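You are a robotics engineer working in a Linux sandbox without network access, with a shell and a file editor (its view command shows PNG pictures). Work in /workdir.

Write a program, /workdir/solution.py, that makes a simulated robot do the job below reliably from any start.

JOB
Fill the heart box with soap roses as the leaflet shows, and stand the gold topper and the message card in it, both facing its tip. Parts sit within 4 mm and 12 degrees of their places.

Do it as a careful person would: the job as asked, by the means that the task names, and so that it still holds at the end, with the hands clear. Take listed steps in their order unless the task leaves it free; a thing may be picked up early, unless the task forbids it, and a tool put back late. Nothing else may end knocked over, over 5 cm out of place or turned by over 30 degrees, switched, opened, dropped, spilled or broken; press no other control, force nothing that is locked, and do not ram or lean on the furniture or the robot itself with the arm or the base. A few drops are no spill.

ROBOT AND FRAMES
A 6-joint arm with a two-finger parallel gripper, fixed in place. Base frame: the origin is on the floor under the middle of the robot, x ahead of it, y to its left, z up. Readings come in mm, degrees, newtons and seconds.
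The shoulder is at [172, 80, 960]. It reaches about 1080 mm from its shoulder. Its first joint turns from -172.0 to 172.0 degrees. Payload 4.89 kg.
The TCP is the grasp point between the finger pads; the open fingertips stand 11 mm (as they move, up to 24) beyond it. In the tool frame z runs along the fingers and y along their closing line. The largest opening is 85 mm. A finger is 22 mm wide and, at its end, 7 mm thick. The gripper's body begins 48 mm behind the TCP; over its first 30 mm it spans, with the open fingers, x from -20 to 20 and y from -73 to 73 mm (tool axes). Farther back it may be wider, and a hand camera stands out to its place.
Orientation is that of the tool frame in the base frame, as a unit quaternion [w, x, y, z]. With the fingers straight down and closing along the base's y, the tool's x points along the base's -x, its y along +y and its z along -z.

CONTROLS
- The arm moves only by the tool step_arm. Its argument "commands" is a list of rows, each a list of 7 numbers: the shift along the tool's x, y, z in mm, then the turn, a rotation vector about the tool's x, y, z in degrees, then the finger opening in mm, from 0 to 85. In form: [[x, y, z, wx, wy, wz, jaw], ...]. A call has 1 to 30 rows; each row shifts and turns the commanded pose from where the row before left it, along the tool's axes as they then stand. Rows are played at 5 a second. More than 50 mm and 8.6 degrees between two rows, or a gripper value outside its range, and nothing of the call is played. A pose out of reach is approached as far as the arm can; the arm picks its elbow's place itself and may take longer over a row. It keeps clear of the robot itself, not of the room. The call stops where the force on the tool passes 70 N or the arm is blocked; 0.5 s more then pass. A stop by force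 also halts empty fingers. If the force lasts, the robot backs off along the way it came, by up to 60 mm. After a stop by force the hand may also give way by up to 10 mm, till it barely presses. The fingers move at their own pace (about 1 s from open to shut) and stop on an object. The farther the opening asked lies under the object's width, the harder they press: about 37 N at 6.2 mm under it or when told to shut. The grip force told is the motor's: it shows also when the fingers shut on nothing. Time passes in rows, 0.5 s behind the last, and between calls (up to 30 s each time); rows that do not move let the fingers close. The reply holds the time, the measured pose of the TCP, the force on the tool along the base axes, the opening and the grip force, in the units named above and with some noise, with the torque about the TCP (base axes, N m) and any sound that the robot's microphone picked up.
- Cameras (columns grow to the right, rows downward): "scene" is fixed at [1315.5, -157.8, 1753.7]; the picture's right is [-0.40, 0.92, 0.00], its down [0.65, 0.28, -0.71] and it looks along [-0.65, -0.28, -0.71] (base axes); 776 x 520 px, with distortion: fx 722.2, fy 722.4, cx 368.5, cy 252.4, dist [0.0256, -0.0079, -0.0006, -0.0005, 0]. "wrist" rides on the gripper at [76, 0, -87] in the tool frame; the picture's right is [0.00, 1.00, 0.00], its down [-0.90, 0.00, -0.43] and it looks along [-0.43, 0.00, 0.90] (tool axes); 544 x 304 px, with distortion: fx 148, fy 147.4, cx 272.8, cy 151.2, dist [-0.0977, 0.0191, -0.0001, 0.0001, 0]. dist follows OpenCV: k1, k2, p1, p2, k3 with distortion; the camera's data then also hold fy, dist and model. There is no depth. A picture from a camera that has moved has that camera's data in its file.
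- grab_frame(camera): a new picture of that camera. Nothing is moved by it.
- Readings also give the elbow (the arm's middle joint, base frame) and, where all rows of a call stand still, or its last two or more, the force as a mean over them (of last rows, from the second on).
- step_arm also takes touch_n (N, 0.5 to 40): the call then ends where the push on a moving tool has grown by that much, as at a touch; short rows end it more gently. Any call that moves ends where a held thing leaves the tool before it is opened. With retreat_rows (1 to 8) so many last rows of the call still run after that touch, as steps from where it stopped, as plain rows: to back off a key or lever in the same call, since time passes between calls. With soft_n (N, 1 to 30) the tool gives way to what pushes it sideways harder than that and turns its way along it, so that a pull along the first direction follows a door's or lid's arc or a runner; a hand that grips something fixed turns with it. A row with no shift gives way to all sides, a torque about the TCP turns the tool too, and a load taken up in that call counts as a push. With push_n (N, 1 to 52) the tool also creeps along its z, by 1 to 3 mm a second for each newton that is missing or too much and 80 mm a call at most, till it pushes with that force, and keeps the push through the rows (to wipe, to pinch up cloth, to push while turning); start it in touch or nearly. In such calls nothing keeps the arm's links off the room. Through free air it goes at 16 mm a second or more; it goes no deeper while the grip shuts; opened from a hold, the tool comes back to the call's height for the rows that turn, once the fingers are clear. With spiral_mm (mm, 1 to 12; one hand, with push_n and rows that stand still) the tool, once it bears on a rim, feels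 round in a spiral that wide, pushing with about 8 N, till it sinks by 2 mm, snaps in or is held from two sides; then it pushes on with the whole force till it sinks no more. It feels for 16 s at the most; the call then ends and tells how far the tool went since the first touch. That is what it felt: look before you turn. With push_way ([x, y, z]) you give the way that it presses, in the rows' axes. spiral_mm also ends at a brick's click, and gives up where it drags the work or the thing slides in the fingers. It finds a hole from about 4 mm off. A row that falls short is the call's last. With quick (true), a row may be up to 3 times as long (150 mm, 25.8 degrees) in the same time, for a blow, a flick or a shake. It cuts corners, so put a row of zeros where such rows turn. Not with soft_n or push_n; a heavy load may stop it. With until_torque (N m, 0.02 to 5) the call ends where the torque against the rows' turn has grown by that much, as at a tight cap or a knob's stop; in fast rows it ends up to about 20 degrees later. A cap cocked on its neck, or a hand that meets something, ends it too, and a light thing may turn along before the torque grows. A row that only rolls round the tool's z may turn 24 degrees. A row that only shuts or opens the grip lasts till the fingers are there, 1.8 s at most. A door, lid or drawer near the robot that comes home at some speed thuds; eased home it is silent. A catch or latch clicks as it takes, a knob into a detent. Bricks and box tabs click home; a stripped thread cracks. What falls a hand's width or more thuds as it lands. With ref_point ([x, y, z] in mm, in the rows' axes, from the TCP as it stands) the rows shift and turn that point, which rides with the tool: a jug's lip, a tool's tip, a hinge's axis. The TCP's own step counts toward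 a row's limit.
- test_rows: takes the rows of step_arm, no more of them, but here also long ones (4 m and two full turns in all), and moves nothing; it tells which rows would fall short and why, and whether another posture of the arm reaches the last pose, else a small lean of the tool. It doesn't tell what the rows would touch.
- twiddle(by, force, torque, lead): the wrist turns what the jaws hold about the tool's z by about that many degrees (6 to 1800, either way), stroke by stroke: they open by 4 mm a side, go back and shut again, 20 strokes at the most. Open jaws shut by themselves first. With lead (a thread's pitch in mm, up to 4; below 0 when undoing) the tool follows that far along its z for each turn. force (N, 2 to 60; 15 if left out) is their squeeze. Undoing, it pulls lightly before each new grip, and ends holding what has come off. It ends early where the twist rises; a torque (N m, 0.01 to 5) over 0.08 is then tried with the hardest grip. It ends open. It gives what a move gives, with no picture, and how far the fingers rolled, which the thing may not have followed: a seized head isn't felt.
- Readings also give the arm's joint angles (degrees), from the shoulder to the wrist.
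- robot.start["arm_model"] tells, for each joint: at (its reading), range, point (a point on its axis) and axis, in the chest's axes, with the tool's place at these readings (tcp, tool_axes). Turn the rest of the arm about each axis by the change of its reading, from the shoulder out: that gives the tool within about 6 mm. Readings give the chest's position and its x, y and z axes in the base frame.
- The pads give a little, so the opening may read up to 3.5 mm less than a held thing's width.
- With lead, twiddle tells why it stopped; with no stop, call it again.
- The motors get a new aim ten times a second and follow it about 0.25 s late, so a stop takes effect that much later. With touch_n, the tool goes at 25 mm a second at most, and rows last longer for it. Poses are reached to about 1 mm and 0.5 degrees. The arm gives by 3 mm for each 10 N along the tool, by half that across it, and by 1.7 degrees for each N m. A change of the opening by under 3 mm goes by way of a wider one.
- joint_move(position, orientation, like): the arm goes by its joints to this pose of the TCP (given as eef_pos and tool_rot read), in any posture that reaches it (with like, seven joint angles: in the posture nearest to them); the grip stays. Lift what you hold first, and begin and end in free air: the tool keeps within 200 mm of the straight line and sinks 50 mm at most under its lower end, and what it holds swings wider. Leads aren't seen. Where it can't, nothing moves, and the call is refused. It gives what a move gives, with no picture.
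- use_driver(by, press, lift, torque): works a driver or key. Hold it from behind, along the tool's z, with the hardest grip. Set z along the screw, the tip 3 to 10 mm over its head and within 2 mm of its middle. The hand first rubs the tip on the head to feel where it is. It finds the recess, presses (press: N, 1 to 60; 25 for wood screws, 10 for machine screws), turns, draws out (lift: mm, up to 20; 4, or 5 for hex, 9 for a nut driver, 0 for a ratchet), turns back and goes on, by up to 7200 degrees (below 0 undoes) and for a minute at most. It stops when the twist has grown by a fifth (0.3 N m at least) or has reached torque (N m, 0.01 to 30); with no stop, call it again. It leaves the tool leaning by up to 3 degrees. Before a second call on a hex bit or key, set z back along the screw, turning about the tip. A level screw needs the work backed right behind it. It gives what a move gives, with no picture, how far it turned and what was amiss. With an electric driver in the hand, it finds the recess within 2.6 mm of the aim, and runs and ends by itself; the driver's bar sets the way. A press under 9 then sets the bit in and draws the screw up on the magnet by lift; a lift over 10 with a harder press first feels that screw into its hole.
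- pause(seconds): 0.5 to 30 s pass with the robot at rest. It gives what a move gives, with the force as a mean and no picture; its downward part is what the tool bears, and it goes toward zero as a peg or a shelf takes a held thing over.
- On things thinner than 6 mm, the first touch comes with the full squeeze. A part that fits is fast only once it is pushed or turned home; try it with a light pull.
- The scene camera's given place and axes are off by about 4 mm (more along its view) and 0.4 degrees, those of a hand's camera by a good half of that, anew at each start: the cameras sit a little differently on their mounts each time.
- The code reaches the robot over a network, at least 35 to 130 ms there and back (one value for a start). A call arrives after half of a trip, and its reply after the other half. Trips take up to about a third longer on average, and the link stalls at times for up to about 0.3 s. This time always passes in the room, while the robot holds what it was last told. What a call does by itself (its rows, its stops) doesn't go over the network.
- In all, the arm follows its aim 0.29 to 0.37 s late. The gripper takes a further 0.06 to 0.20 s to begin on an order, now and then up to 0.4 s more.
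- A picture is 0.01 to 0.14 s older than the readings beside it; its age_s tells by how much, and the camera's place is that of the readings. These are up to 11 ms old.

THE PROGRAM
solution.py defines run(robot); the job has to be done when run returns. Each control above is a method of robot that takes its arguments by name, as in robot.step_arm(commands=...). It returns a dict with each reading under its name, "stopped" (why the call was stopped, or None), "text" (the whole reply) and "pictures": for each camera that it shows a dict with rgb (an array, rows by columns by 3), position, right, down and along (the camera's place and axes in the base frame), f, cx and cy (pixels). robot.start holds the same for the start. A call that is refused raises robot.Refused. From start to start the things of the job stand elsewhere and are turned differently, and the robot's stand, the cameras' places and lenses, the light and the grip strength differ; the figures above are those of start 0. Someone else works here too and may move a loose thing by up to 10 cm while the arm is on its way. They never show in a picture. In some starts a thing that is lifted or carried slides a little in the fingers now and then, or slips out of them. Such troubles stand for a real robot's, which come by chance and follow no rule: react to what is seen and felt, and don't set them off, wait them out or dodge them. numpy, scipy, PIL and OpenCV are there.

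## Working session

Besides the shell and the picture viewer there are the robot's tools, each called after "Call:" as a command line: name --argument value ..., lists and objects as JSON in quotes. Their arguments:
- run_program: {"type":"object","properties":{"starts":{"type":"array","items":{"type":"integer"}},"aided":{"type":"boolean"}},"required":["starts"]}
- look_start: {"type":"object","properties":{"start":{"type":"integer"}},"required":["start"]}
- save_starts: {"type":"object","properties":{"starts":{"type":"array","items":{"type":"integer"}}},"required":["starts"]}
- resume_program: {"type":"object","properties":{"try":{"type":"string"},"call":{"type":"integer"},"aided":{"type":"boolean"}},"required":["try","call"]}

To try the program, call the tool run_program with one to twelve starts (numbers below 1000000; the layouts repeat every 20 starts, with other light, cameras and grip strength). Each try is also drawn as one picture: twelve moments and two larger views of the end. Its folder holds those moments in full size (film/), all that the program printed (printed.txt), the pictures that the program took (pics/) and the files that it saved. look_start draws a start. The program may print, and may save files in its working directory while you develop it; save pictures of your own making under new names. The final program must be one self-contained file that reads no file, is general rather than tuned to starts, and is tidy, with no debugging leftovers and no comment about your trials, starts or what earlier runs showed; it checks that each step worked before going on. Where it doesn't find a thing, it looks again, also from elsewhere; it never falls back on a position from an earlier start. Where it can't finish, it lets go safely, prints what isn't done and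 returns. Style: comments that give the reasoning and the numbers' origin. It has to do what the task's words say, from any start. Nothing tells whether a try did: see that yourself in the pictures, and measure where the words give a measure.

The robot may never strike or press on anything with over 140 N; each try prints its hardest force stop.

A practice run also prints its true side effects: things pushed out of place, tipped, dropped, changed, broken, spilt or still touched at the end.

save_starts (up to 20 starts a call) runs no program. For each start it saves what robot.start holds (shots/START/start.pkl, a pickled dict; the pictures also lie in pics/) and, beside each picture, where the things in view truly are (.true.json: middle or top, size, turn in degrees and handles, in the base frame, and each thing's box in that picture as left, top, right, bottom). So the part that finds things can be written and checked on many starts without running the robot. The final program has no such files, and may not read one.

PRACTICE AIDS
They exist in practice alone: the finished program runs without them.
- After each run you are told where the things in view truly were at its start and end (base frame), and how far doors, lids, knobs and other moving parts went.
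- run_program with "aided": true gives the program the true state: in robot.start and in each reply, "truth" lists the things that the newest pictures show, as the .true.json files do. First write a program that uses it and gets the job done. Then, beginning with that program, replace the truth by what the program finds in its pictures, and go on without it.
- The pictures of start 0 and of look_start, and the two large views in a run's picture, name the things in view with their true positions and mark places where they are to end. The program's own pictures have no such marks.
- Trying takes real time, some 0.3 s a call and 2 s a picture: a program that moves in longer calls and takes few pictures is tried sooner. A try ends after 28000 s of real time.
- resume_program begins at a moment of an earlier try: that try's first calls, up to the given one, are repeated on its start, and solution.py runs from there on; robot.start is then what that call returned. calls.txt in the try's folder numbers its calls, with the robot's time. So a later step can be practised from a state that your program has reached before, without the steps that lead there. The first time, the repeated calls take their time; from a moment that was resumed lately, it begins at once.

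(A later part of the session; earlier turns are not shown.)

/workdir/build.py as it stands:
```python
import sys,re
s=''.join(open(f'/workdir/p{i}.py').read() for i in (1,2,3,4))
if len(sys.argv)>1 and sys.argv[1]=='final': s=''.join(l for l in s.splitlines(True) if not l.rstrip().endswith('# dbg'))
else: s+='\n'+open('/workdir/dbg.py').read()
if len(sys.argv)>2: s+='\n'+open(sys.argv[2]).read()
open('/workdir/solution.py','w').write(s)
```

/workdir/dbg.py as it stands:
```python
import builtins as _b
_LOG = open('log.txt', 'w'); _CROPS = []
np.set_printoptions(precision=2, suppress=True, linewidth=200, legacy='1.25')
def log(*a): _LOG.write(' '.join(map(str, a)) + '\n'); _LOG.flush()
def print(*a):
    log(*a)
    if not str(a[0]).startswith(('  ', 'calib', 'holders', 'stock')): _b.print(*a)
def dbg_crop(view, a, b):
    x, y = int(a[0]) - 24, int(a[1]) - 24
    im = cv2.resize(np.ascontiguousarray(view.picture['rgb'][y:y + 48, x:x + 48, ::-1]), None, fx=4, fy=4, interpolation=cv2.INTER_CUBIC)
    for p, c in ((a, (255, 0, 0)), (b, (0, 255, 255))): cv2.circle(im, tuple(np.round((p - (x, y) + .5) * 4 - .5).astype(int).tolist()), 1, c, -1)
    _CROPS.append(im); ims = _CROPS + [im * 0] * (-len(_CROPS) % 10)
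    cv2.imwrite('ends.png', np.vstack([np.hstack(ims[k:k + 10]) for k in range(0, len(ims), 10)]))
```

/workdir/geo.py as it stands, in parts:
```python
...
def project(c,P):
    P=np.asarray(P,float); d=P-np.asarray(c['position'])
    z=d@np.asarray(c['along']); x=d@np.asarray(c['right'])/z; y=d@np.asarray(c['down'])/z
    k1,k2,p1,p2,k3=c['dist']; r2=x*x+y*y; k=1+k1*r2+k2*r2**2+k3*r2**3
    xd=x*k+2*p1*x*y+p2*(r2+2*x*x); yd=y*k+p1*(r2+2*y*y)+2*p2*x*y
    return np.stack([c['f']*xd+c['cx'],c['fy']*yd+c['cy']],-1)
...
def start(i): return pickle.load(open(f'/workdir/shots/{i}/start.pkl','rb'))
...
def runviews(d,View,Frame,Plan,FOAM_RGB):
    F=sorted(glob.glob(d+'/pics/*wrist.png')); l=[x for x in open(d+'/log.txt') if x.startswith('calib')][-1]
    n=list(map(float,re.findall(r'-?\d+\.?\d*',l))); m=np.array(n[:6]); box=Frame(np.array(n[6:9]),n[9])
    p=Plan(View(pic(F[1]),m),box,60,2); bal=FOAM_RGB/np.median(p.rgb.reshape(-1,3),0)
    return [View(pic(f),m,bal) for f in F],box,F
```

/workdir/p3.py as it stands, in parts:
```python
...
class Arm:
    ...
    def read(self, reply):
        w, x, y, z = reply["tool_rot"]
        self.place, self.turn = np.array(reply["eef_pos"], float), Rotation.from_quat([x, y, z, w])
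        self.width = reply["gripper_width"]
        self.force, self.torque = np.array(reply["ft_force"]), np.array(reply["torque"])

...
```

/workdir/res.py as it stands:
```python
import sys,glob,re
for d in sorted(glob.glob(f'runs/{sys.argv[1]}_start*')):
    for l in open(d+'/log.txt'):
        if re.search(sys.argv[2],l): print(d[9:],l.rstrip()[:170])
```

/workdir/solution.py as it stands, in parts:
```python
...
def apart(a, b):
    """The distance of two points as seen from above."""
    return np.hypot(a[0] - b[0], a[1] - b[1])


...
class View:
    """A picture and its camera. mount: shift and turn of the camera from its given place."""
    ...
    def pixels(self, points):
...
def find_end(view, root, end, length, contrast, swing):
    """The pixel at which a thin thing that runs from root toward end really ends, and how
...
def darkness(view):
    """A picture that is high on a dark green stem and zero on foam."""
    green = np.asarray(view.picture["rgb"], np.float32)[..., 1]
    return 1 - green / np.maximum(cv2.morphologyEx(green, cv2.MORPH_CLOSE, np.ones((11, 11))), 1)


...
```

View /workdir/v/a.png

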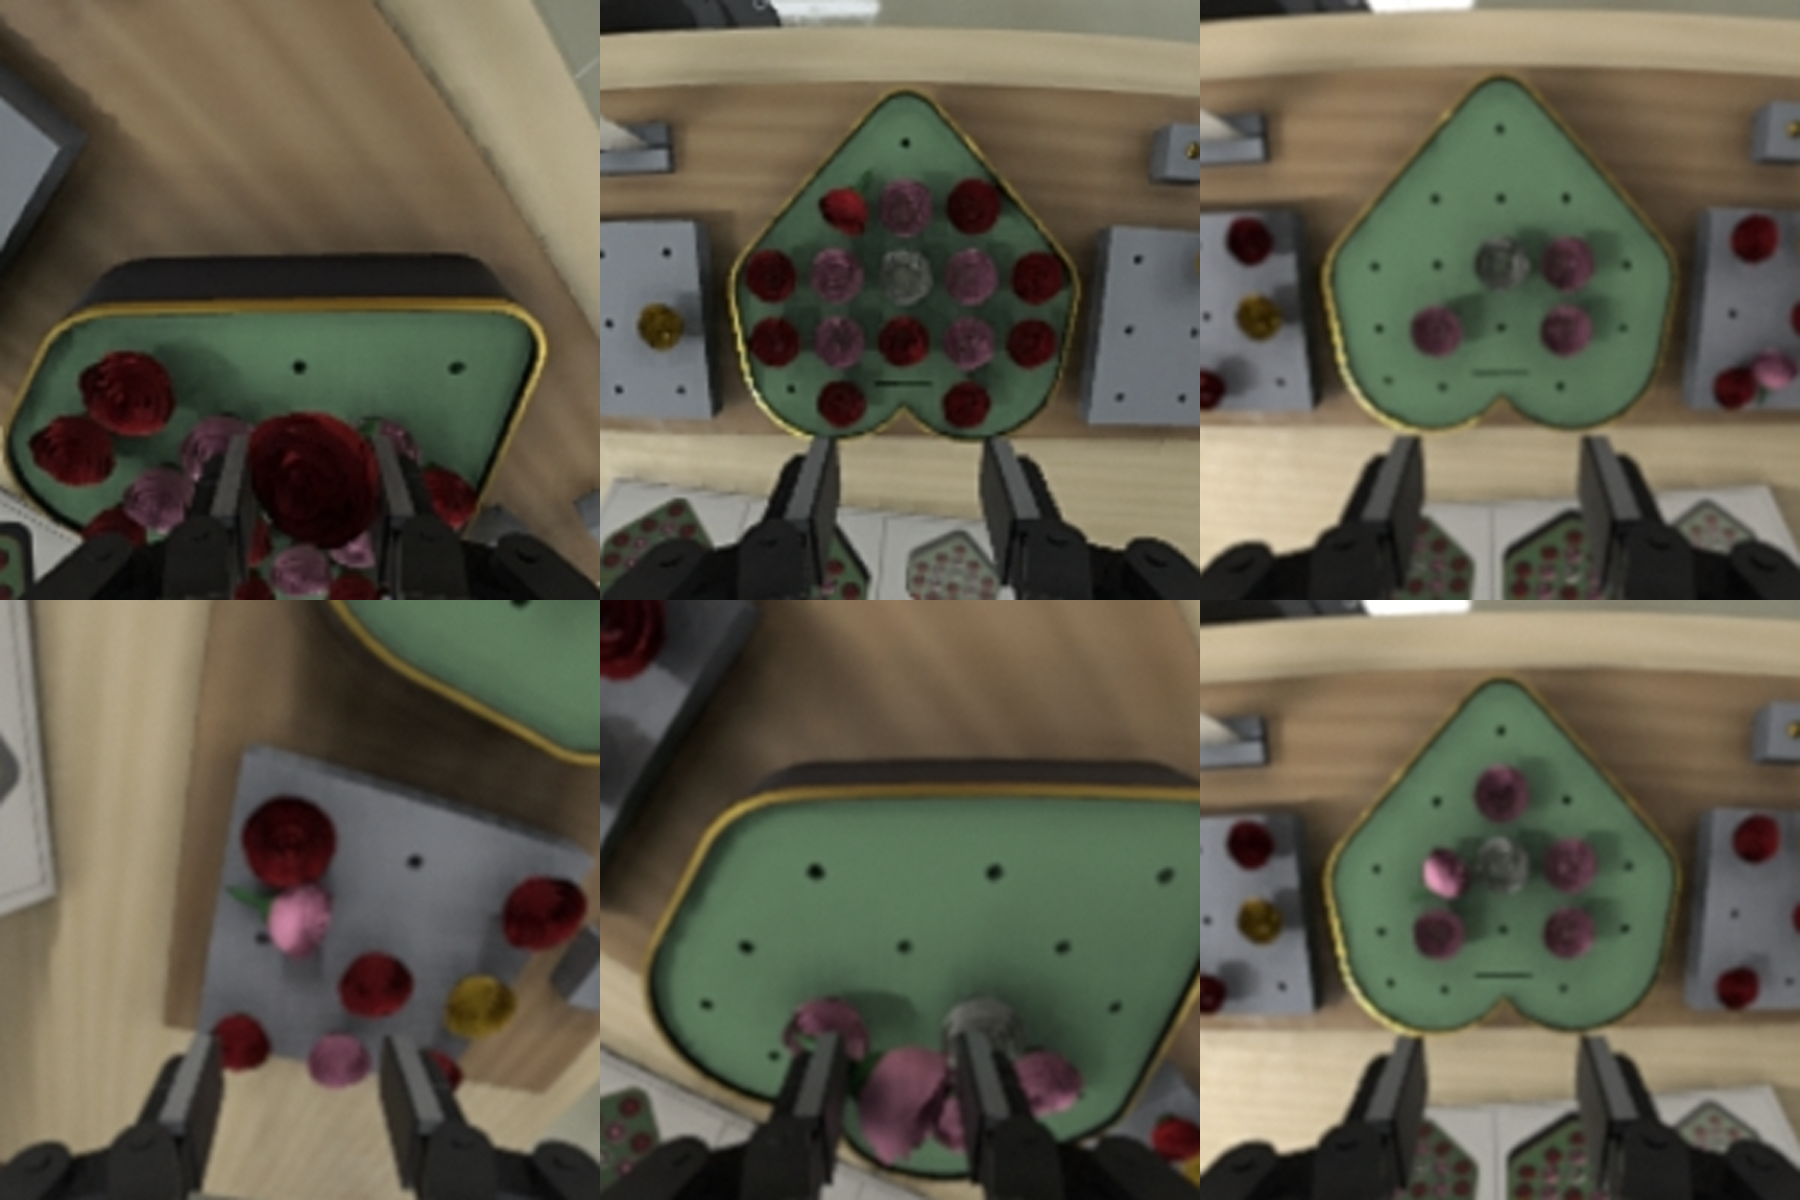

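```bash
cd /workdir && cat > t.py <<'E'
import glob,re,numpy as np
for d in sorted(glob.glob('runs/01[457]_start*')):
    L=open(d+'/log.txt').read().split('\npick ')[1:]
    G=[];ev=[]
    for k,b in enumerate(L):
        b=b.split('  message')[0]
        W=[(float(t),float(w),float(f)) for t,w,f in re.findall(r'mv (\S+) .* w (\S+) (\S+) \[',b)]
        i0=next((i for i,(t,w,f) in enumerate(W) if 25<w<40 and f>3),None)
        if i0 is None: continue
        seg=[]
        for t,w,f in W[i0:]:
            if w>40: break
            seg.append((w,f))
        G.append(seg[0])
        e=re.findall(r'end \[\s*(\S+)\s+(\S+)\s*\] (\S+)',b)
        e=[float(x) for x in e[0]] if e else None
        ws=[w for w,f in seg]
        if max(ws)-min(ws)>0.15 or (e and np.hypot(e[0],e[1]+.5)>1.8):
            j=next((i for i,w in enumerate(ws) if abs(w-ws[0])>.15),0)
            ev.append(f'#{k} {seg[0]}->{seg[j]}@{j}->{seg[-1]} end {e}')
    G=np.array(G); print(d[5:],'w %.1f-%.1f F %.1f-%.1f'%(G[:,0].min(),G[:,0].max(),G[:,1].min(),G[:,1].max()))
    for x in ev: print('     ',x)
E
python3 t.py
```

```text
014_start0 w 35.1-36.5 F 20.8-28.6
      #3 (35.3, 22.2)->(35.3, 22.2)@0->(35.3, 20.7) end [-4.18, 0.82, 0.46]
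014_start1 w 35.1-36.6 F 20.3-25.2
      #6 (35.2, 20.6)->(34.7, 17.9)@3->(34.7, 18.5) end [-7.34, 1.46, 0.37]
      #7 (35.3, 25.2)->(35.3, 25.2)@0->(35.3, 24.7) end [1.5, -1.5, 0.42]
      #13 (35.5, 21.0)->(34.8, 18.6)@3->(34.8, 19.0) end [8.68, 1.48, 0.14]
      #14 (35.1, 21.2)->(35.1, 21.2)@0->(35.1, 20.9) end [1.03, 2.63, 0.2]
014_start4 w 35.0-36.4 F 16.4-26.3
      #2 (35.1, 16.9)->(35.1, 16.9)@0->(35.1, 16.5) end [-2.92, 0.08, 0.22]
      #14 (35.1, 18.1)->(35.1, 18.1)@0->(35.1, 18.1) end [-1.8, -0.8, 0.13]
      #15 (35.2, 16.7)->(34.9, 14.9)@6->(34.9, 14.9) end [0.24, -0.96, 0.3]
015_start3 w 35.1-36.4 F 17.6-26.3
015_start4 w 35.2-36.6 F 16.6-26.3
      #5 (35.5, 16.6)->(35.5, 16.6)@0->(35.5, 15.7) end [-3.79, 0.88, 0.22]
      #7 (35.2, 16.8)->(35.2, 16.8)@0->(35.2, 16.4) end [1.83, -1.17, 0.41]
      #13 (35.6, 18.6)->(35.6, 18.6)@0->(35.6, 18.5) end [-1.85, 1.07, 0.11]
015_start5 w 35.0-35.7 F 14.9-17.5
015_start6 w 34.8-36.3 F 13.8-23.3
017_start47 w 34.9-36.6 F 19.6-24.7
      #5 (36.6, 24.0)->(36.6, 24.0)@0->(36.6, 24.3) end [-0.17, 1.38, 0.28]
017_start48 w 33.6-36.5 F 20.3-33.4
      #4 (35.2, 25.9)->(34.4, 23.1)@3->(34.4, 23.2) end [-8.39, -0.04, 0.04]
      #5 (33.6, 20.3)->(33.6, 20.3)@0->(33.6, 18.5) end [3.46, 8.38, 0.01]
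      #13 (35.4, 25.1)->(34.9, 24.2)@3->(34.9, 24.5) end [6.66, 0.38, 0.33]
017_start49 w 35.1-36.4 F 22.7-23.6
      #5 (35.5, 23.3)->(34.7, 21.6)@3->(34.7, 20.7) end [6.97, 1.42, 0.35]
017_start50 w 35.1-36.4 F 16.6-23.0
      #2 (35.3, 17.7)->(35.3, 17.7)@0->(35.3, 17.3) end [1.64, -1.41, 0.18]
017_start51 w 34.8-36.5 F 10.4-13.5
      #5 (35.5, 10.8)->(35.5, 10.8)@0->(35.5, 11.0) end [-2.75, -0.2, 0.15]
      #7 (36.4, 12.7)->(36.4, 12.7)@0->(36.4, 12.9) end [1.57, 0.63, 0.44]
      #14 (35.1, 11.6)->(32.4, 5.5)@1->(32.4, 5.8) end None
017_start52 w 35.0-36.4 F 16.4-26.6
      #2 (35.2, 16.7)->(35.2, 16.7)@0->(35.2, 16.5) end [1.31, -1.94, 0.14]
      #6 (35.2, 16.8)->(35.2, 16.8)@0->(35.2, 17.0) end [1.81, 0.85, 0.44]
      #7 (35.3, 16.9)->(35.3, 16.9)@0->(35.3, 16.8) end [1.36, -2.14, 0.4]
      #8 (35.3, 18.1)->(35.3, 18.1)@0->(35.3, 18.9) end [1.79, 0.21, 0.41]
```

```bash
cd /workdir && cat > t.py <<'E'
import numpy as np,glob,cv2,pickle
import solution as S
from geo import *
from scipy.spatial.transform import Rotation as R
S.log=lambda *a:None
A=[]
for d in sorted(glob.glob('runs/01[457]_start*')):
    V,box,F=runviews(d,S.View,S.Frame,S.Plan,S.FOAM_RGB)
    for v,f in zip(V,F):
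        p=v.picture
        # tool pose from the nominal camera
        ax=np.stack([p['right'],p['down'],p['along']],1); T=ax@np.array([[0,1,0],[-.903,0,-.43],[-.43,0,.903]])
        tcp=np.array(p['position'])-T@S.CAMERA
        if abs(np.degrees(np.arccos(-T[2,2]))-13)<1.5 and abs(tcp[2]-878)<5 and S.apart(tcp,box.origin)<135: A.append((f,p,v.balance))
print(len(A)); pickle.dump(A,open('A.pkl','wb'))
ims=[];seen=set()
for f,p,bal in A:
    d=f.split('/')[1]
    n=sum(1 for x in seen if x[0]==d); seen.add((d,f))
    if (d=='017_start48' and n in(4,8,16)) or (d=='014_start1' and n in (13,14)) or (n==9 and d[:3]!='014') or (d=='017_start51' and n==14):
        rgb=(p['rgb']*bal/S.FOAM_RGB).astype(np.float32)[100:165,245:300]
        g=rgb[...,1]; s=(2*g-rgb[...,0]-rgb[...,2])
        c=cv2.morphologyEx(g,cv2.MORPH_CLOSE,np.ones((11,11)))
        b=rgb[...,2]+rgb[...,0]; cb=cv2.morphologyEx(b,cv2.MORPH_CLOSE,np.ones((11,11)))
        rows=[p['rgb'][100:165,245:300,::-1]]+[np.repeat((np.clip(x,0,1)*255).astype(np.uint8)[...,None],3,2) for x in (1-g/c,s/(g+.1)*1.2,1-b/cb)]
        ims.append(cv2.resize(np.vstack(rows),None,fx=2.2,fy=2.2,interpolation=cv2.INTER_CUBIC))
cv2.imwrite('v/a.png',np.hstack(ims))
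E
python3 t.py
```

```text
224/workdir/t.py:14: RuntimeWarning: invalid value encountered in arccos
  if abs(np.degrees(np.arccos(-T[2,2]))-13)<1.5 and abs(tcp[2]-878)<5 and S.apart(tcp,box.origin)<135: A.append((f,p,v.balance))
```

View /workdir/v/a.png

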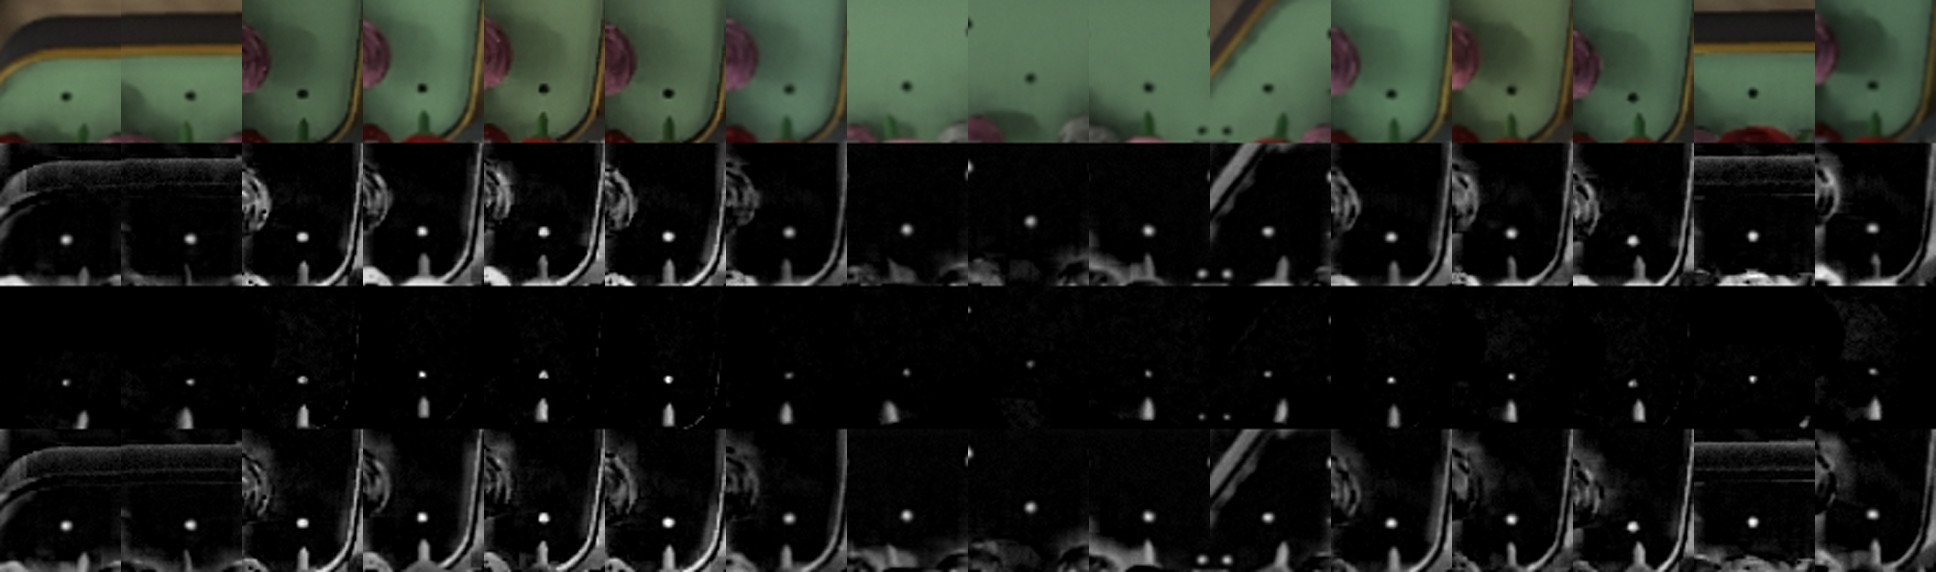

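```bash
cd /workdir && cat > t.py <<'E'
import numpy as np,glob,cv2,pickle
import solution as S
A=pickle.load(open('A.pkl','rb'))
def green(view,k):
    r,g,b=np.moveaxis(view.picture['rgb']*view.balance/S.FOAM_RGB,-1,0)
    return ((2*g-r-b)/(g+k)).clip(0).astype(np.float32)
out=[]
for f,p,bal in A:
    import re
    l=[x for x in open(f.split('/pics')[0]+'/log.txt') if x.startswith('calib')][-1]; m=np.array(list(map(float,re.findall(r'-?\d+\.?\d*',l)))[:6])
    v=S.View(p,m,bal)
    ax=np.stack([p['right'],p['down'],p['along']],1); T=ax@np.array([[0,1,0],[-.903,0,-.43],[-.43,0,.903]])
    tcp=np.array(p['position'])-T@S.CAMERA
    piv=tcp+T@[0,0,11.3]; tip=piv-38*S.UP
    a,sa=S.find_end(v,piv,tip,10,S.darkness(v),11); b,sb=S.find_end(v,piv,tip,10,green(v,.3),16)
    out.append((*(a-v.pixels(tip)),sa,*(b-v.pixels(tip)),sb))
    if np.hypot(*(a-b))>1.1 or sb<.25: print(f[5:],np.round(out[-1],2))
o=np.array(out); d=o[:,3:5]-o[:,:2]; ok=np.hypot(*d.T)<1.5
print(np.median(d,0),d[ok].std(0),np.percentile(o[:,5],[2,5,50,95]))
c=np.hypot(*o[:,:2].T)<1.6; print(o[c].mean(0),o[c].std(0))
E
python3 t.py
```

```text
014_start0/pics/420_wrist.png [ 0.36 -2.19  0.21 -0.26 -1.43  0.24]
014_start1/pics/125_wrist.png [ 0.04 -0.91  0.44 -0.1   0.27  0.3 ]
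014_start1/pics/150_wrist.png [ 0.29 -0.07  0.2  -0.08  0.48  0.23]
014_start1/pics/327_wrist.png [ 0.06 -1.1   0.21 -0.31 -0.53  0.24]
014_start1/pics/394_wrist.png [-0.07  2.73  0.18 -1.54  0.06  0.24]
014_start1/pics/427_wrist.png [ 0.31 -0.88  0.34  0.23 -0.54  0.24]
014_start4/pics/263_wrist.png [ 0.43 -3.73  0.08  0.14 -1.91  0.21]
014_start4/pics/380_wrist.png [ 0.36 -0.93  0.12  0.31 -0.32  0.21]
015_start3/pics/379_wrist.png [ 0.36 -1.48  0.16  0.12 -1.14  0.25]
015_start4/pics/319_wrist.png [ 0.33 -2.11  0.34  0.67 -0.91  0.27]
015_start4/pics/396_wrist.png [-2.99 -0.94  0.09 -3.39 -0.3   0.24]
015_start6/pics/211_wrist.png [-0.3  -1.71  0.46 -0.06 -0.39  0.33]
015_start6/pics/281_wrist.png [ 0.04 -1.34  0.37  0.35 -0.21  0.31]
017_start48/pics/141_wrist.png [-7.51 -0.4   0.03 -8.23  0.62  0.24]
017_start48/pics/151_wrist.png [-7.44 -0.01  0.03 -8.15  0.79  0.23]
017_start48/pics/169_wrist.png [-8.48 -1.45  0.03 -8.8   0.49  0.23]
017_start48/pics/194_wrist.png [-8.06 -0.4   0.03 -8.53  0.53  0.23]
017_start48/pics/289_wrist.png [ 3.39  8.61  0.01 -4.37 -1.45  0.  ]
017_start48/pics/577_wrist.png [ 1.09 -0.05  0.18  0.48  0.42  0.24]
017_start49/pics/342_wrist.png [ 0.84 -1.98  0.12  0.7  -1.59  0.25]
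017_start51/pics/369_wrist.png [ -9.32   8.51   0.07  -3.61 -14.95   0.02]
017_start51/pics/404_wrist.png [-5.86  1.01  0.23  0.22  0.84  0.22]
017_start51/pics/412_wrist.png [-6.14  2.62  0.28  0.13  0.85  0.21]
017_start51/pics/419_wrist.png [-5.8   1.98  0.27  0.31  0.83  0.2 ]
017_start51/pics/469_wrist.png [-6.86  2.17  0.33 -1.07  1.86  0.15]
017_start51/pics/476_wrist.png [-6.75  2.2   0.27 -1.    1.66  0.17]
017_start51/pics/483_wrist.png [-6.64  1.64  0.34 -0.9   1.66  0.15]
017_start51/pics/534_wrist.png [-6.61  0.77  0.24 -1.26  1.64  0.22]
017_start51/pics/542_wrist.png [-7.34  2.13  0.45 -1.4   1.64  0.21]
017_start51/pics/549_wrist.png [-7.34  2.65  0.41 -1.52  1.64  0.23]
017_start52/pics/098_wrist.png [ 0.38 -1.78  0.16  0.09 -1.09  0.25]
017_start52/pics/146_wrist.png [-1.19 -0.39  0.08 -1.62  0.28  0.24]
017_start52/pics/356_wrist.png [ 0.42 -0.37  0.12  0.08  0.33  0.22]
017_start52/pics/378_wrist.png [-1.36 -0.18  0.28 -1.71  0.54  0.23]
017_start52/pics/400_wrist.png [-0.06  0.23  0.27 -0.7  -0.68  0.24]
[-0.19  0.55] [0.17 0.26] [0.18 0.22 0.31 0.4 ]
[ 0.3  -0.67  0.34  0.1  -0.16  0.32] [0.45 0.54 0.12 0.47 0.57 0.05]
```

```bash
cd /workdir && L=runs/017_start47/log.txt; awk '/message/{f=1} f' $L | grep -v "^   mv" | grep -v "white?" | cut -c1-130 | head -75; python3 -c "
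from geo import *
s=start(0); print([j['range'] for j in s['arm_model']['joints']] if 'joints' in s['arm_model'] else s['arm_model'])"; python3 res.py 017 "card in after|message"
```

```text
  message 0.95 1.184
  moved? 0.46 0.46
  slot [-20.5  21. ] 0.39 -0.41 0.51
  end [-0.36 10.48] 0.25
  foot moved [-16.44  -0.53  -1.25]
  aimed [-1.03  0.08  3.36]
  offered [-0.6  0.5 -1.9]
  moved? 0.467 0.467
  slot [-20.7  20.5] -0.21 -0.43 0.43
  end [-0.33  0.46] 0.24
  foot moved [-0.71 -0.47 -0.11]
  aimed [-0.49  0.1   2.72]
  offered [-0.1 -0.9 -2.2]
enter 16 try 1
  card at [-11.23 -83.55] -2.3
  card at [-12.84 -84.44] -2.2
  card at [-14.44 -84.03] -2.2
  card at [-15.94 -83.71] -2.1
  card at [-17.43 -83.5 ] -2.1
  card at [-19.63 -83.59] -2.0
  card at [-20.94 -83.68] -2.0
  card at [-22.34 -83.97] -2.1
  card at [-23.39 -83.31] -2.0
  card at [-24.31 -83.  ] -2.0
  card at [-26.85 -83.53] -2.0
  card at [-27.77 -84.18] -1.9
  card at [-30.68 -83.59] -1.5
  card at [-32.18 -83.89] -1.4
the card: only one corner would go in
TROUBLE at [ 482.5 -568.3  914.3] [ 283.24 -379.82  748.34]
  aimed [-0.13 -0.22  2.66]
  offered [-0.1 -1.  -8. ]
binds [-0.6 -0.7  0.6] [-0.07  0.    0.01]
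binds [ 0.5 -1.   0.4] [-0.13  0.06  0.  ]
binds [1.1 0.2 0.3] [-0.1  -0.02 -0.01]
  short 2.3
seat 16 short 2.3 swung 9.1
  box again 0.44 16 [ 1.34 -0.33  0.  ] 0.2 from before [-4.34 -2.67  0.  ] -0.64
  message 0.96 1.012
  holder score 0.8 Frame(origin=array([ 286.55, -381.04,  762.34]), yaw=-177.0)
  holder score 0.42 Frame(origin=array([ 736.75, -376.88,  762.34]), yaw=-115.0)
  topper score 0.75 Frame(origin=array([ 734.75, -380.88,  844.34]), yaw=-180.0)
stock yy Frame(origin=array([ 286.55, -381.04,  762.34]), yaw=-175.90000000000003) Frame(origin=array([ 734.75, -380.88,  844.34])
  holder score 0.8 Frame(origin=array([ 285.55, -381.04,  762.34]), yaw=-184.0)
  message 0.96 1.154
binds [ 0.3  0.5 -0.2] [ 0.01 -0.01  0.44]
binds [0.5 0.2 0.6] [0.03 0.04 0.31]
binds [0.8 0.5 2.6] [0.02 0.02 0.16]
  moved? 0.452 0.452
  slot [-21.5  20. ] 0.05 -0.05 0.54
  end [-0.53 -6.52] 0.29
  foot moved [10.13 -0.69 -0.49]
  aimed [-0.21 -0.02  2.85]
  offered [ 0.4  0.1 -5.7]
  card at [-12.71 -83.22] -9.9
  card in after 0
binds [0.2 0.4 0.8] [-0.04  0.12  0.02]
binds [0.6 0.5 8.2] [ 0.12  0.3  -0.01]
binds [ 2.4  0.1 16.5] [ 0.04  0.27 -0.01]
  short 2.0
seat 16 short 2.0 swung 5.5
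  holder score 0.42 Frame(origin=array([ 736.75, -377.88,  762.34]), yaw=-115.0)
  topper score 0.74 Frame(origin=array([ 734.75, -380.88,  844.34]), yaw=-180.0)
  moved? 0.264 0.264
  end [-1.02  0.1 ] 0.33
  foot moved [-0.14 -1.27  0.04]
  hole [ 412.91 -574.7   794.34] [0. 0. 0.] 1
  aimed [-0.03 -0.49  2.81]
  offered [ 0.2  0.6 -7.8]
  short -0.1
  box again 0.38 15 [-0.54 -0.55  0.  ] 0.2 from before [0.54 0.55 0.  ] -0.02
  message 0.96 1.164
  topper score 0.58 Frame(origin=array([ 411.42, -574.62,  864.34]), yaw=-180.0)
  topper at (array([-2.  , -0.51]), 0.2)
  box again 0.39 15 [-0.14 -0.12  0.  ] 0.2 from before [0.14 0.12 0.  ] 0.04
{'at': [-54.36, -1.46, 0.0, 109.6, 108.14, 90.0, -54.36], 'range': [[-170.0, 170.0], [-95.0, 112.0], [0.0, 0.0], [2.0, 164.0], [-66.0, 273.0], [-170.0, 170.0], [-175.0, 175.0]], 'point': [[60.0, 0.0, 0.0], [172.2, 80.4, 0.0], [172.2, 80.4, 0.0], [59.4, 12.9, 424.9], [276.4, -289.9, 302.8], [379.6, -215.9, 302.8], [437.9, -297.2, 202.8]], 'axis': [[0.0, 0.0, 1.0], [0.8127, 0.5826, 0.0], [0.0, 0.0, 0.0], [0.8127, 0.5826, 0.0], [-0.8127, -0.5826, 0.0], [-0.5826, 0.8127, 0.0001], [0.0, 0.0, -1.0]], 'slides': [False, False, False, False, False, False, False], 'tcp': [437.9, -297.1, 60.8], 'tool_axes': [[-1.0, 0.0, 0.0], [0.0, 1.0, 0.0], [0.0, 0.0, -1.0]]}
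start47   message 0.95 1.184
start47   message 0.96 1.012
start47   message 0.96 1.154
start47   card in after 0
start47   message 0.96 1.164
start48   message 0.95 1.183
start48   card in after 5
start48   message 0.95 1.19
start49   message 0.96 1.184
start49   card in after 5
start49   message 0.96 1.178
start50   message 0.95 1.184
start50   card in after 4
start50   message 0.95 1.197
start51   message 0.96 1.251
start51   card in after 5
start51   message 0.96 1.227
start52   message 0.96 1.164
start52   card in after 3
start52   message 0.94 1.178
```

```bash
cd /workdir && python3 -c "
import cv2
a=cv2.imread('runs/017_start47/ends.png'); print(a.shape); cv2.imwrite('v/a.png',cv2.resize(a[192:384,1152:],None,fx=2,fy=2))"
```

```text
(384, 1920, 3)
```

View /workdir/v/a.png

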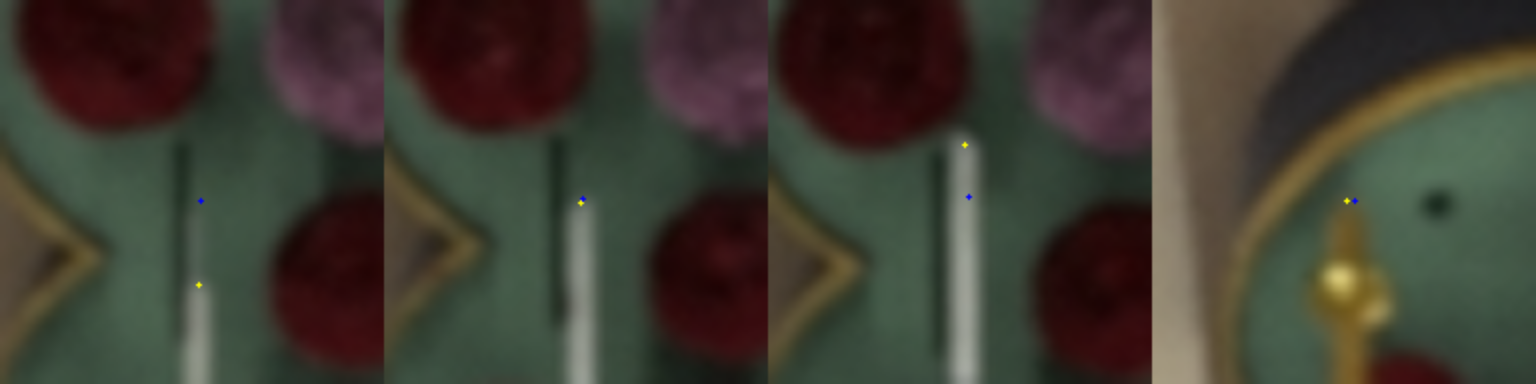

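```bash
cd /workdir && wc -l p1.py p2.py p3.py p4.py dbg.py build.py && cat p1.py
```

```text
  295 p1.py
  196 p2.py
  185 p3.py
  628 p4.py
   13 dbg.py
    6 build.py
 1323 total
"""Fills the heart box with soap roses, then stands the card and the topper in it.

The box is found first. Its holes calibrate the hand camera and its foam gives the white
balance and the working height. Every part is then looked at before it is gripped, measured
again as it hangs in the fingers, and let go only when its depth shows that it is seated.

Lengths are in mm, angles in degrees and forces in N. The sizes of the parts were measured
on the parts themselves; where they stand is always taken from the pictures.
"""
import itertools
from collections import Counter
from contextlib import suppress
from dataclasses import dataclass

import cv2
import numpy as np
from scipy import ndimage
from scipy.optimize import least_squares
from scipy.spatial.transform import Rotation

# The box, in its own frame: origin on the foam at the middle hole, v toward the tip, u across.
HOLE_PITCH = 47.0
TOPPER_HOLE = (-89.8, -87.8)
SLOT, SLOT_LENGTH = (0.0, -83.2), 44.0
HALF_OUTLINE = [(0, -103), (22, -121), (38, -127), (60, -130), (84, -124), (102, -112),
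                (116, -92), (121, -78), (130, -22), (127, 0), (110, 23), (22, 114), (6, 125)]
OUTLINE = np.array(HALF_OUTLINE + [(-u, v) for u, v in HALF_OUTLINE[:0:-1]], np.float32)
FOAM_RGB = np.array([115.0, 150.0, 110.0])  # the foam in a light in which the racks are grey



def roses_at(colour, *cells):
    return {(i * HOLE_PITCH, j * HOLE_PITCH): colour for i, j in cells}


# The leaflet's steps, in its order: which part goes where. Roses are given in hole pitches.
LEAFLET = [
    {**roses_at("white", (0, 0)), **roses_at("pink", (1, -1), (1, 0), (-1, -1), (-1, 0), (0, 1))},
    roses_at("red", (0, -1), (1, -2), (2, -1), (2, 0), (1, 1), (-1, -2), (-2, -1), (-2, 0),
             (-1, 1), (0, 2)),
    {SLOT: "card", TOPPER_HOLE: "topper"}]
PARTS = {hole: part for step in LEAFLET for hole, part in step.items()}
HOLES = [hole for hole in PARTS if hole != SLOT]

# The parts and what holds them. All stand on one board, so heights are given from the foam.
HEAD_RADIUS, HEAD_HEIGHT, STEM_LENGTH = 18.5, 27.0, 22.0
RACK_PITCH, RACK_TOP = 58.0, -20.0
ROSE_TOP = RACK_TOP + HEAD_HEIGHT
HOLDER_SIZE, HOLDER_TOP = (66.0, 32.0), -32.0
CARD_WIDTH, CARD_HEIGHT, CARD_TOP, CARD_DEPTH = 42.0, 120.0, 74.0, 26.0
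HEART_WIDTH, TOPPER_HEIGHT, TOPPER_TOP, TOPPER_DEPTH = 42.0, 99.0, 57.0, 22.0
SEATED_TOP = {"white": HEAD_HEIGHT, "pink": HEAD_HEIGHT, "red": HEAD_HEIGHT,
              "card": CARD_HEIGHT - CARD_DEPTH, "topper": TOPPER_HEIGHT - TOPPER_DEPTH}

SHOULDER, ARM_REACH = np.array([172.0, 80.0, 960.0]), 1080.0

UP = np.array([0.0, 0.0, 1.0])


def heading(yaw):
    return np.array([np.cos(np.radians(yaw)), np.sin(np.radians(yaw)), 0.0])


def yaw_of(vector):
    return np.degrees(np.arctan2(vector[1], vector[0]))


def wrap(angle):
    return (angle + 180.0) % 360.0 - 180.0


def apart(a, b):
    """The distance of two points as seen from above."""
    return np.hypot(a[0] - b[0], a[1] - b[1])


def unit(vector):
    return vector / np.linalg.norm(vector)


def rectangle(length, width):
    return np.array([(-1, -1), (1, -1), (1, 1), (-1, 1)]) * (length / 2, width / 2)


@dataclass
class Frame:
    """A level frame: an origin and the heading of its u axis."""
    origin: np.ndarray
    yaw: float

    def at(self, uv, height=0.0):
        uv = np.asarray(uv, float)
        return (self.origin + uv[..., :1] * heading(self.yaw)
                + uv[..., 1:] * heading(self.yaw + 90) + height * UP)

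    def local(self, points):
        return (points - self.origin) @ np.stack([heading(self.yaw), heading(self.yaw + 90)], 1)


# ---------------------------------------------------------------------------- pictures

class View:
    """A picture and its camera. mount: shift and turn of the camera from its given place."""

    def __init__(self, picture, mount=np.zeros(6), balance=np.ones(3)):
        self.picture, self.balance = picture, balance
        given = Rotation.from_matrix(
            np.stack([picture["right"], picture["down"], picture["along"]], 1))
        self.eye = np.asarray(picture["position"], float) + given.apply(mount[:3])
        self.axes = (given * Rotation.from_rotvec(np.radians(mount[3:]))).as_matrix()
        self.lens = np.array([[picture["f"], 0, picture["cx"]],
                              [0, picture["fy"], picture["cy"]], [0, 0, 1]])
        self.dist = np.asarray(picture["dist"], float)

    def pixels(self, points):
        local = (np.asarray(points, float) - self.eye) @ self.axes
        depth = np.maximum(local[..., 2], 1e-3)
        x, y = local[..., 0] / depth, local[..., 1] / depth
        k1, k2, p1, p2, k3 = self.dist
        r2 = x * x + y * y
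        radial = 1 + r2 * (k1 + r2 * (k2 + r2 * k3))
        bent = np.stack([x * radial + 2 * p1 * x * y + p2 * (r2 + 2 * x * x),
                         y * radial + 2 * p2 * x * y + p1 * (r2 + 2 * y * y)], -1)
        return np.clip(bent * self.lens.diagonal()[:2] + self.lens[:2, 2], -1e4, 1e4)

    def on_level(self, pixels, z):
        """Where the rays of these pixels meet the level z."""
        flat = cv2.undistortPointsIter(np.asarray(pixels, float).reshape(-1, 1, 2), self.lens,
                                       self.dist, None, None, (cv2.TERM_CRITERIA_COUNT, 40, 0))
        rays = np.c_[flat.reshape(-1, 2), np.ones(len(flat))] @ self.axes.T
        return self.eye + rays * ((z - self.eye[2]) / rays[:, 2:])

    def colours(self, points):
        """The white-balanced colours seen toward a 2D array of points; black off the picture."""
        pixels = self.pixels(points).astype(np.float32)
        rgb = cv2.remap(np.asarray(self.picture["rgb"], np.float32), pixels[..., 0],
                        pixels[..., 1], cv2.INTER_CUBIC)
        return np.maximum(rgb * self.balance, 1.0).astype(np.float32)


class Plan:
    """A picture redrawn to scale on a level square round a frame's origin."""

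    def __init__(self, view, frame, half, cell):
        steps = np.arange(-round(half / cell), round(half / cell) + 1) * cell
        self.cell = cell
        self.uv = np.stack(np.meshgrid(steps, steps), -1)
        self.points = frame.at(self.uv)
        self.rgb = view.colours(self.points)

    def middle(self, weights):
        return np.tensordot(weights, self.points, 2) / weights.sum()

    def disc(self, radius):
        size = 2 * round(radius / self.cell) + 1
        return cv2.getStructuringElement(cv2.MORPH_ELLIPSE, (size, size))

    def kernel(self, outline, yaw, margin):
        """Weights that reward what lies inside an outline and punish what lies just outside.
        A mask that fills the outline exactly sums to 1."""
        half = int((np.linalg.norm(outline, axis=1).max() + margin) / self.cell) + 1
        corners = Frame(np.zeros(3), yaw).at(outline)[:, :2] / self.cell + half
        inside = cv2.fillPoly(np.zeros((2 * half + 1,) * 2, np.uint8),
                              [np.round(corners * 16).astype(np.int32)], 1, shift=4)
        return np.float32((2.0 * inside - cv2.dilate(inside, self.disc(margin))) / inside.sum())

    def match(self, mask, outline, margin, reach, yaws=range(-180, 180, 10)):
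        """The score and frame of the outline's best fit to a mask, within reach of the middle."""
        too_far = np.linalg.norm(self.uv, axis=-1) > reach

        def best_at(yaw):
            fit = cv2.filter2D(mask.astype(np.float32), -1, self.kernel(outline, yaw, margin),
                               borderType=cv2.BORDER_CONSTANT)
            fit[too_far] = -1
            return fit.max(), Frame(self.points[np.unravel_index(fit.argmax(), fit.shape)], yaw)

        _, coarse = max(map(best_at, yaws), key=lambda fit: fit[0])
        return max(map(best_at, coarse.yaw + np.arange(-6.0, 7.0)), key=lambda fit: fit[0])


# Colours are told by their ratios, which shadow and exposure leave alone. Balanced, the foam
# reads 115/150/110, red 60/12/13, pink 90/53/65, yellow 95/72/17, the racks 95/95/95 and the
# board 135/113/80. The limits lie about midway between these.

def is_foam(rgb):
    red, green, blue = np.moveaxis(rgb, -1, 0)
    return (green > 1.08 * red) & (green > 1.13 * blue) & (green > 25)


def is_rosy(rgb):
    red, green, blue = np.moveaxis(rgb, -1, 0)
    return (red + blue > 2.4 * green) & (red > 1.25 * green) & (red > 14)


def is_golden(rgb):
    red, green, blue = np.moveaxis(rgb, -1, 0)
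    return (blue < 0.48 * green) & (red > green) & (red < 1.9 * green) & (green > 18)


def is_grey(rgb):
    red, green, blue = np.moveaxis(rgb, -1, 0)
    neutral = (blue > 0.85 * red) & (abs(red + blue - 2 * green) < 0.16 * green)
    return neutral & (green > 25) & (green < 160)  # brighter: the card, or glare on the table


def is_wood(rgb):
    red, green, blue = np.moveaxis(rgb, -1, 0)
    return (red > green) & (red < 1.45 * green) & (blue < 0.88 * green) & (blue > 0.5 * green)


# ---------------------------------------------------------------------------- finding things

def match_box(view, around, reach, yaws=range(-180, 180, 10)):
    """The heart that best holds the green near a point on the foam's level, and its score."""
    plan = Plan(view, Frame(around, 0.0), reach + 160, 3.0)
    return plan.match(is_foam(plan.rgb), OUTLINE, 24, reach, yaws)


def find_empty_box(view):
    """The empty box at any height, or None. A green patch has the foam's area on one level
    only; there it must also have its shape, which the mat and the leaflet's drawings lack."""
    mask = is_foam(cv2.GaussianBlur(np.asarray(view.picture["rgb"], np.float32), (0, 0), 1))
    contours, _ = cv2.findContours(mask.astype(np.uint8), cv2.RETR_EXTERNAL, cv2.CHAIN_APPROX_NONE)
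    best_score, best = 0.75, None
    for contour in contours:
        if cv2.contourArea(contour) < 1000:
            continue
        rim = view.on_level(contour, view.eye[2] - 1000) - view.eye
        area = cv2.contourArea(rim[:, :2].astype(np.float32))
        middle = view.eye + rim.mean(0) * np.sqrt(cv2.contourArea(OUTLINE) / area)
        if np.linalg.norm(middle - SHOULDER) < ARM_REACH:
            score, box = match_box(view, middle, 60)
            if score > best_score:
                best_score, best = score, box
    return best


def dark_marks(plan):
    """By what fraction each cell is darker than the foam round it. Closing over 14 mm wipes
    out holes (5 mm) and the slot, and keeps shadows and roses, which thus don't count."""
    green = plan.rgb[..., 1]
    return 1 - green / cv2.morphologyEx(green, cv2.MORPH_CLOSE, plan.disc(7))


def find_hole(view, guess, reach):
    """The middle of the dark dot on foam nearest to a guess, or None."""
    if view.eye[2] - guess[2] < 0.55 * apart(view.eye, guess):  # too flat a view smears it
        return None
    plan = Plan(view, Frame(guess, 0.0), reach + 12, 0.5)
    dark, foam = dark_marks(plan), is_foam(plan.rgb)
    labels, count = ndimage.label(dark > 0.2)
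    dots = []
    for label in range(1, count + 1):
        spot = labels == label
        if dark[spot].max() < 0.33:
            continue
        core = spot & (dark > 0.45 * dark[spot].max())
        middle = plan.middle(core * (dark - 0.45 * dark[spot].max()))
        away = np.linalg.norm(plan.points - middle, axis=-1)
        if (apart(middle, guess) < reach and away[core].max() < 6.5 and core.sum() > 16
                and foam[(away > 5) & (away < 8)].mean() > 0.7):
            dots.append(middle)
    return min(dots, key=lambda dot: apart(dot, guess), default=None)


def find_holes(view, box, holes, reach):
    found = {hole: find_hole(view, box.at(hole), reach) for hole in holes}
    return {hole: place for hole, place in found.items() if place is not None}


def calibrate(pictures, box):
    """The hand camera's mount error and the box's frame that together best explain the holes
    in several pictures. Returns them with the median misfit in pixels."""
    mount = np.zeros(6)
    # The first round uses the first picture alone, to which the guess of the box belongs.
    for used, reach in ((pictures[:1], 14), (pictures, 16), (pictures, 5)):
        sightings = []
        for picture in used:
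            view = View(picture, mount)
            found = find_holes(view, box, HOLES, reach)
            if len(found) >= 6:
                sightings.append((picture, list(found), view.pixels(list(found.values()))))
        if len(sightings) < min(3, len(used)):
            return mount, box, np.inf

        def misfit(x):
            frame = Frame(x[6:9], x[9])
            errors = [(View(picture, x[:6]).pixels(frame.at(holes)) - pixels).ravel()
                      for picture, holes, pixels in sightings]
            # A weak pull to the given mount: 4 mm or 0.3 degrees count as a tenth of a pixel.
            return np.concatenate(errors + [x[:3] * 0.1 / 4, x[3:6] * 0.1 / 0.3])

        fit = least_squares(misfit, np.r_[mount, box.origin, box.yaw], loss="soft_l1", f_scale=0.2)
        mount, box = fit.x[:6], Frame(fit.x[6:9], fit.x[9])
    return mount, box, np.median(abs(fit.fun))
```

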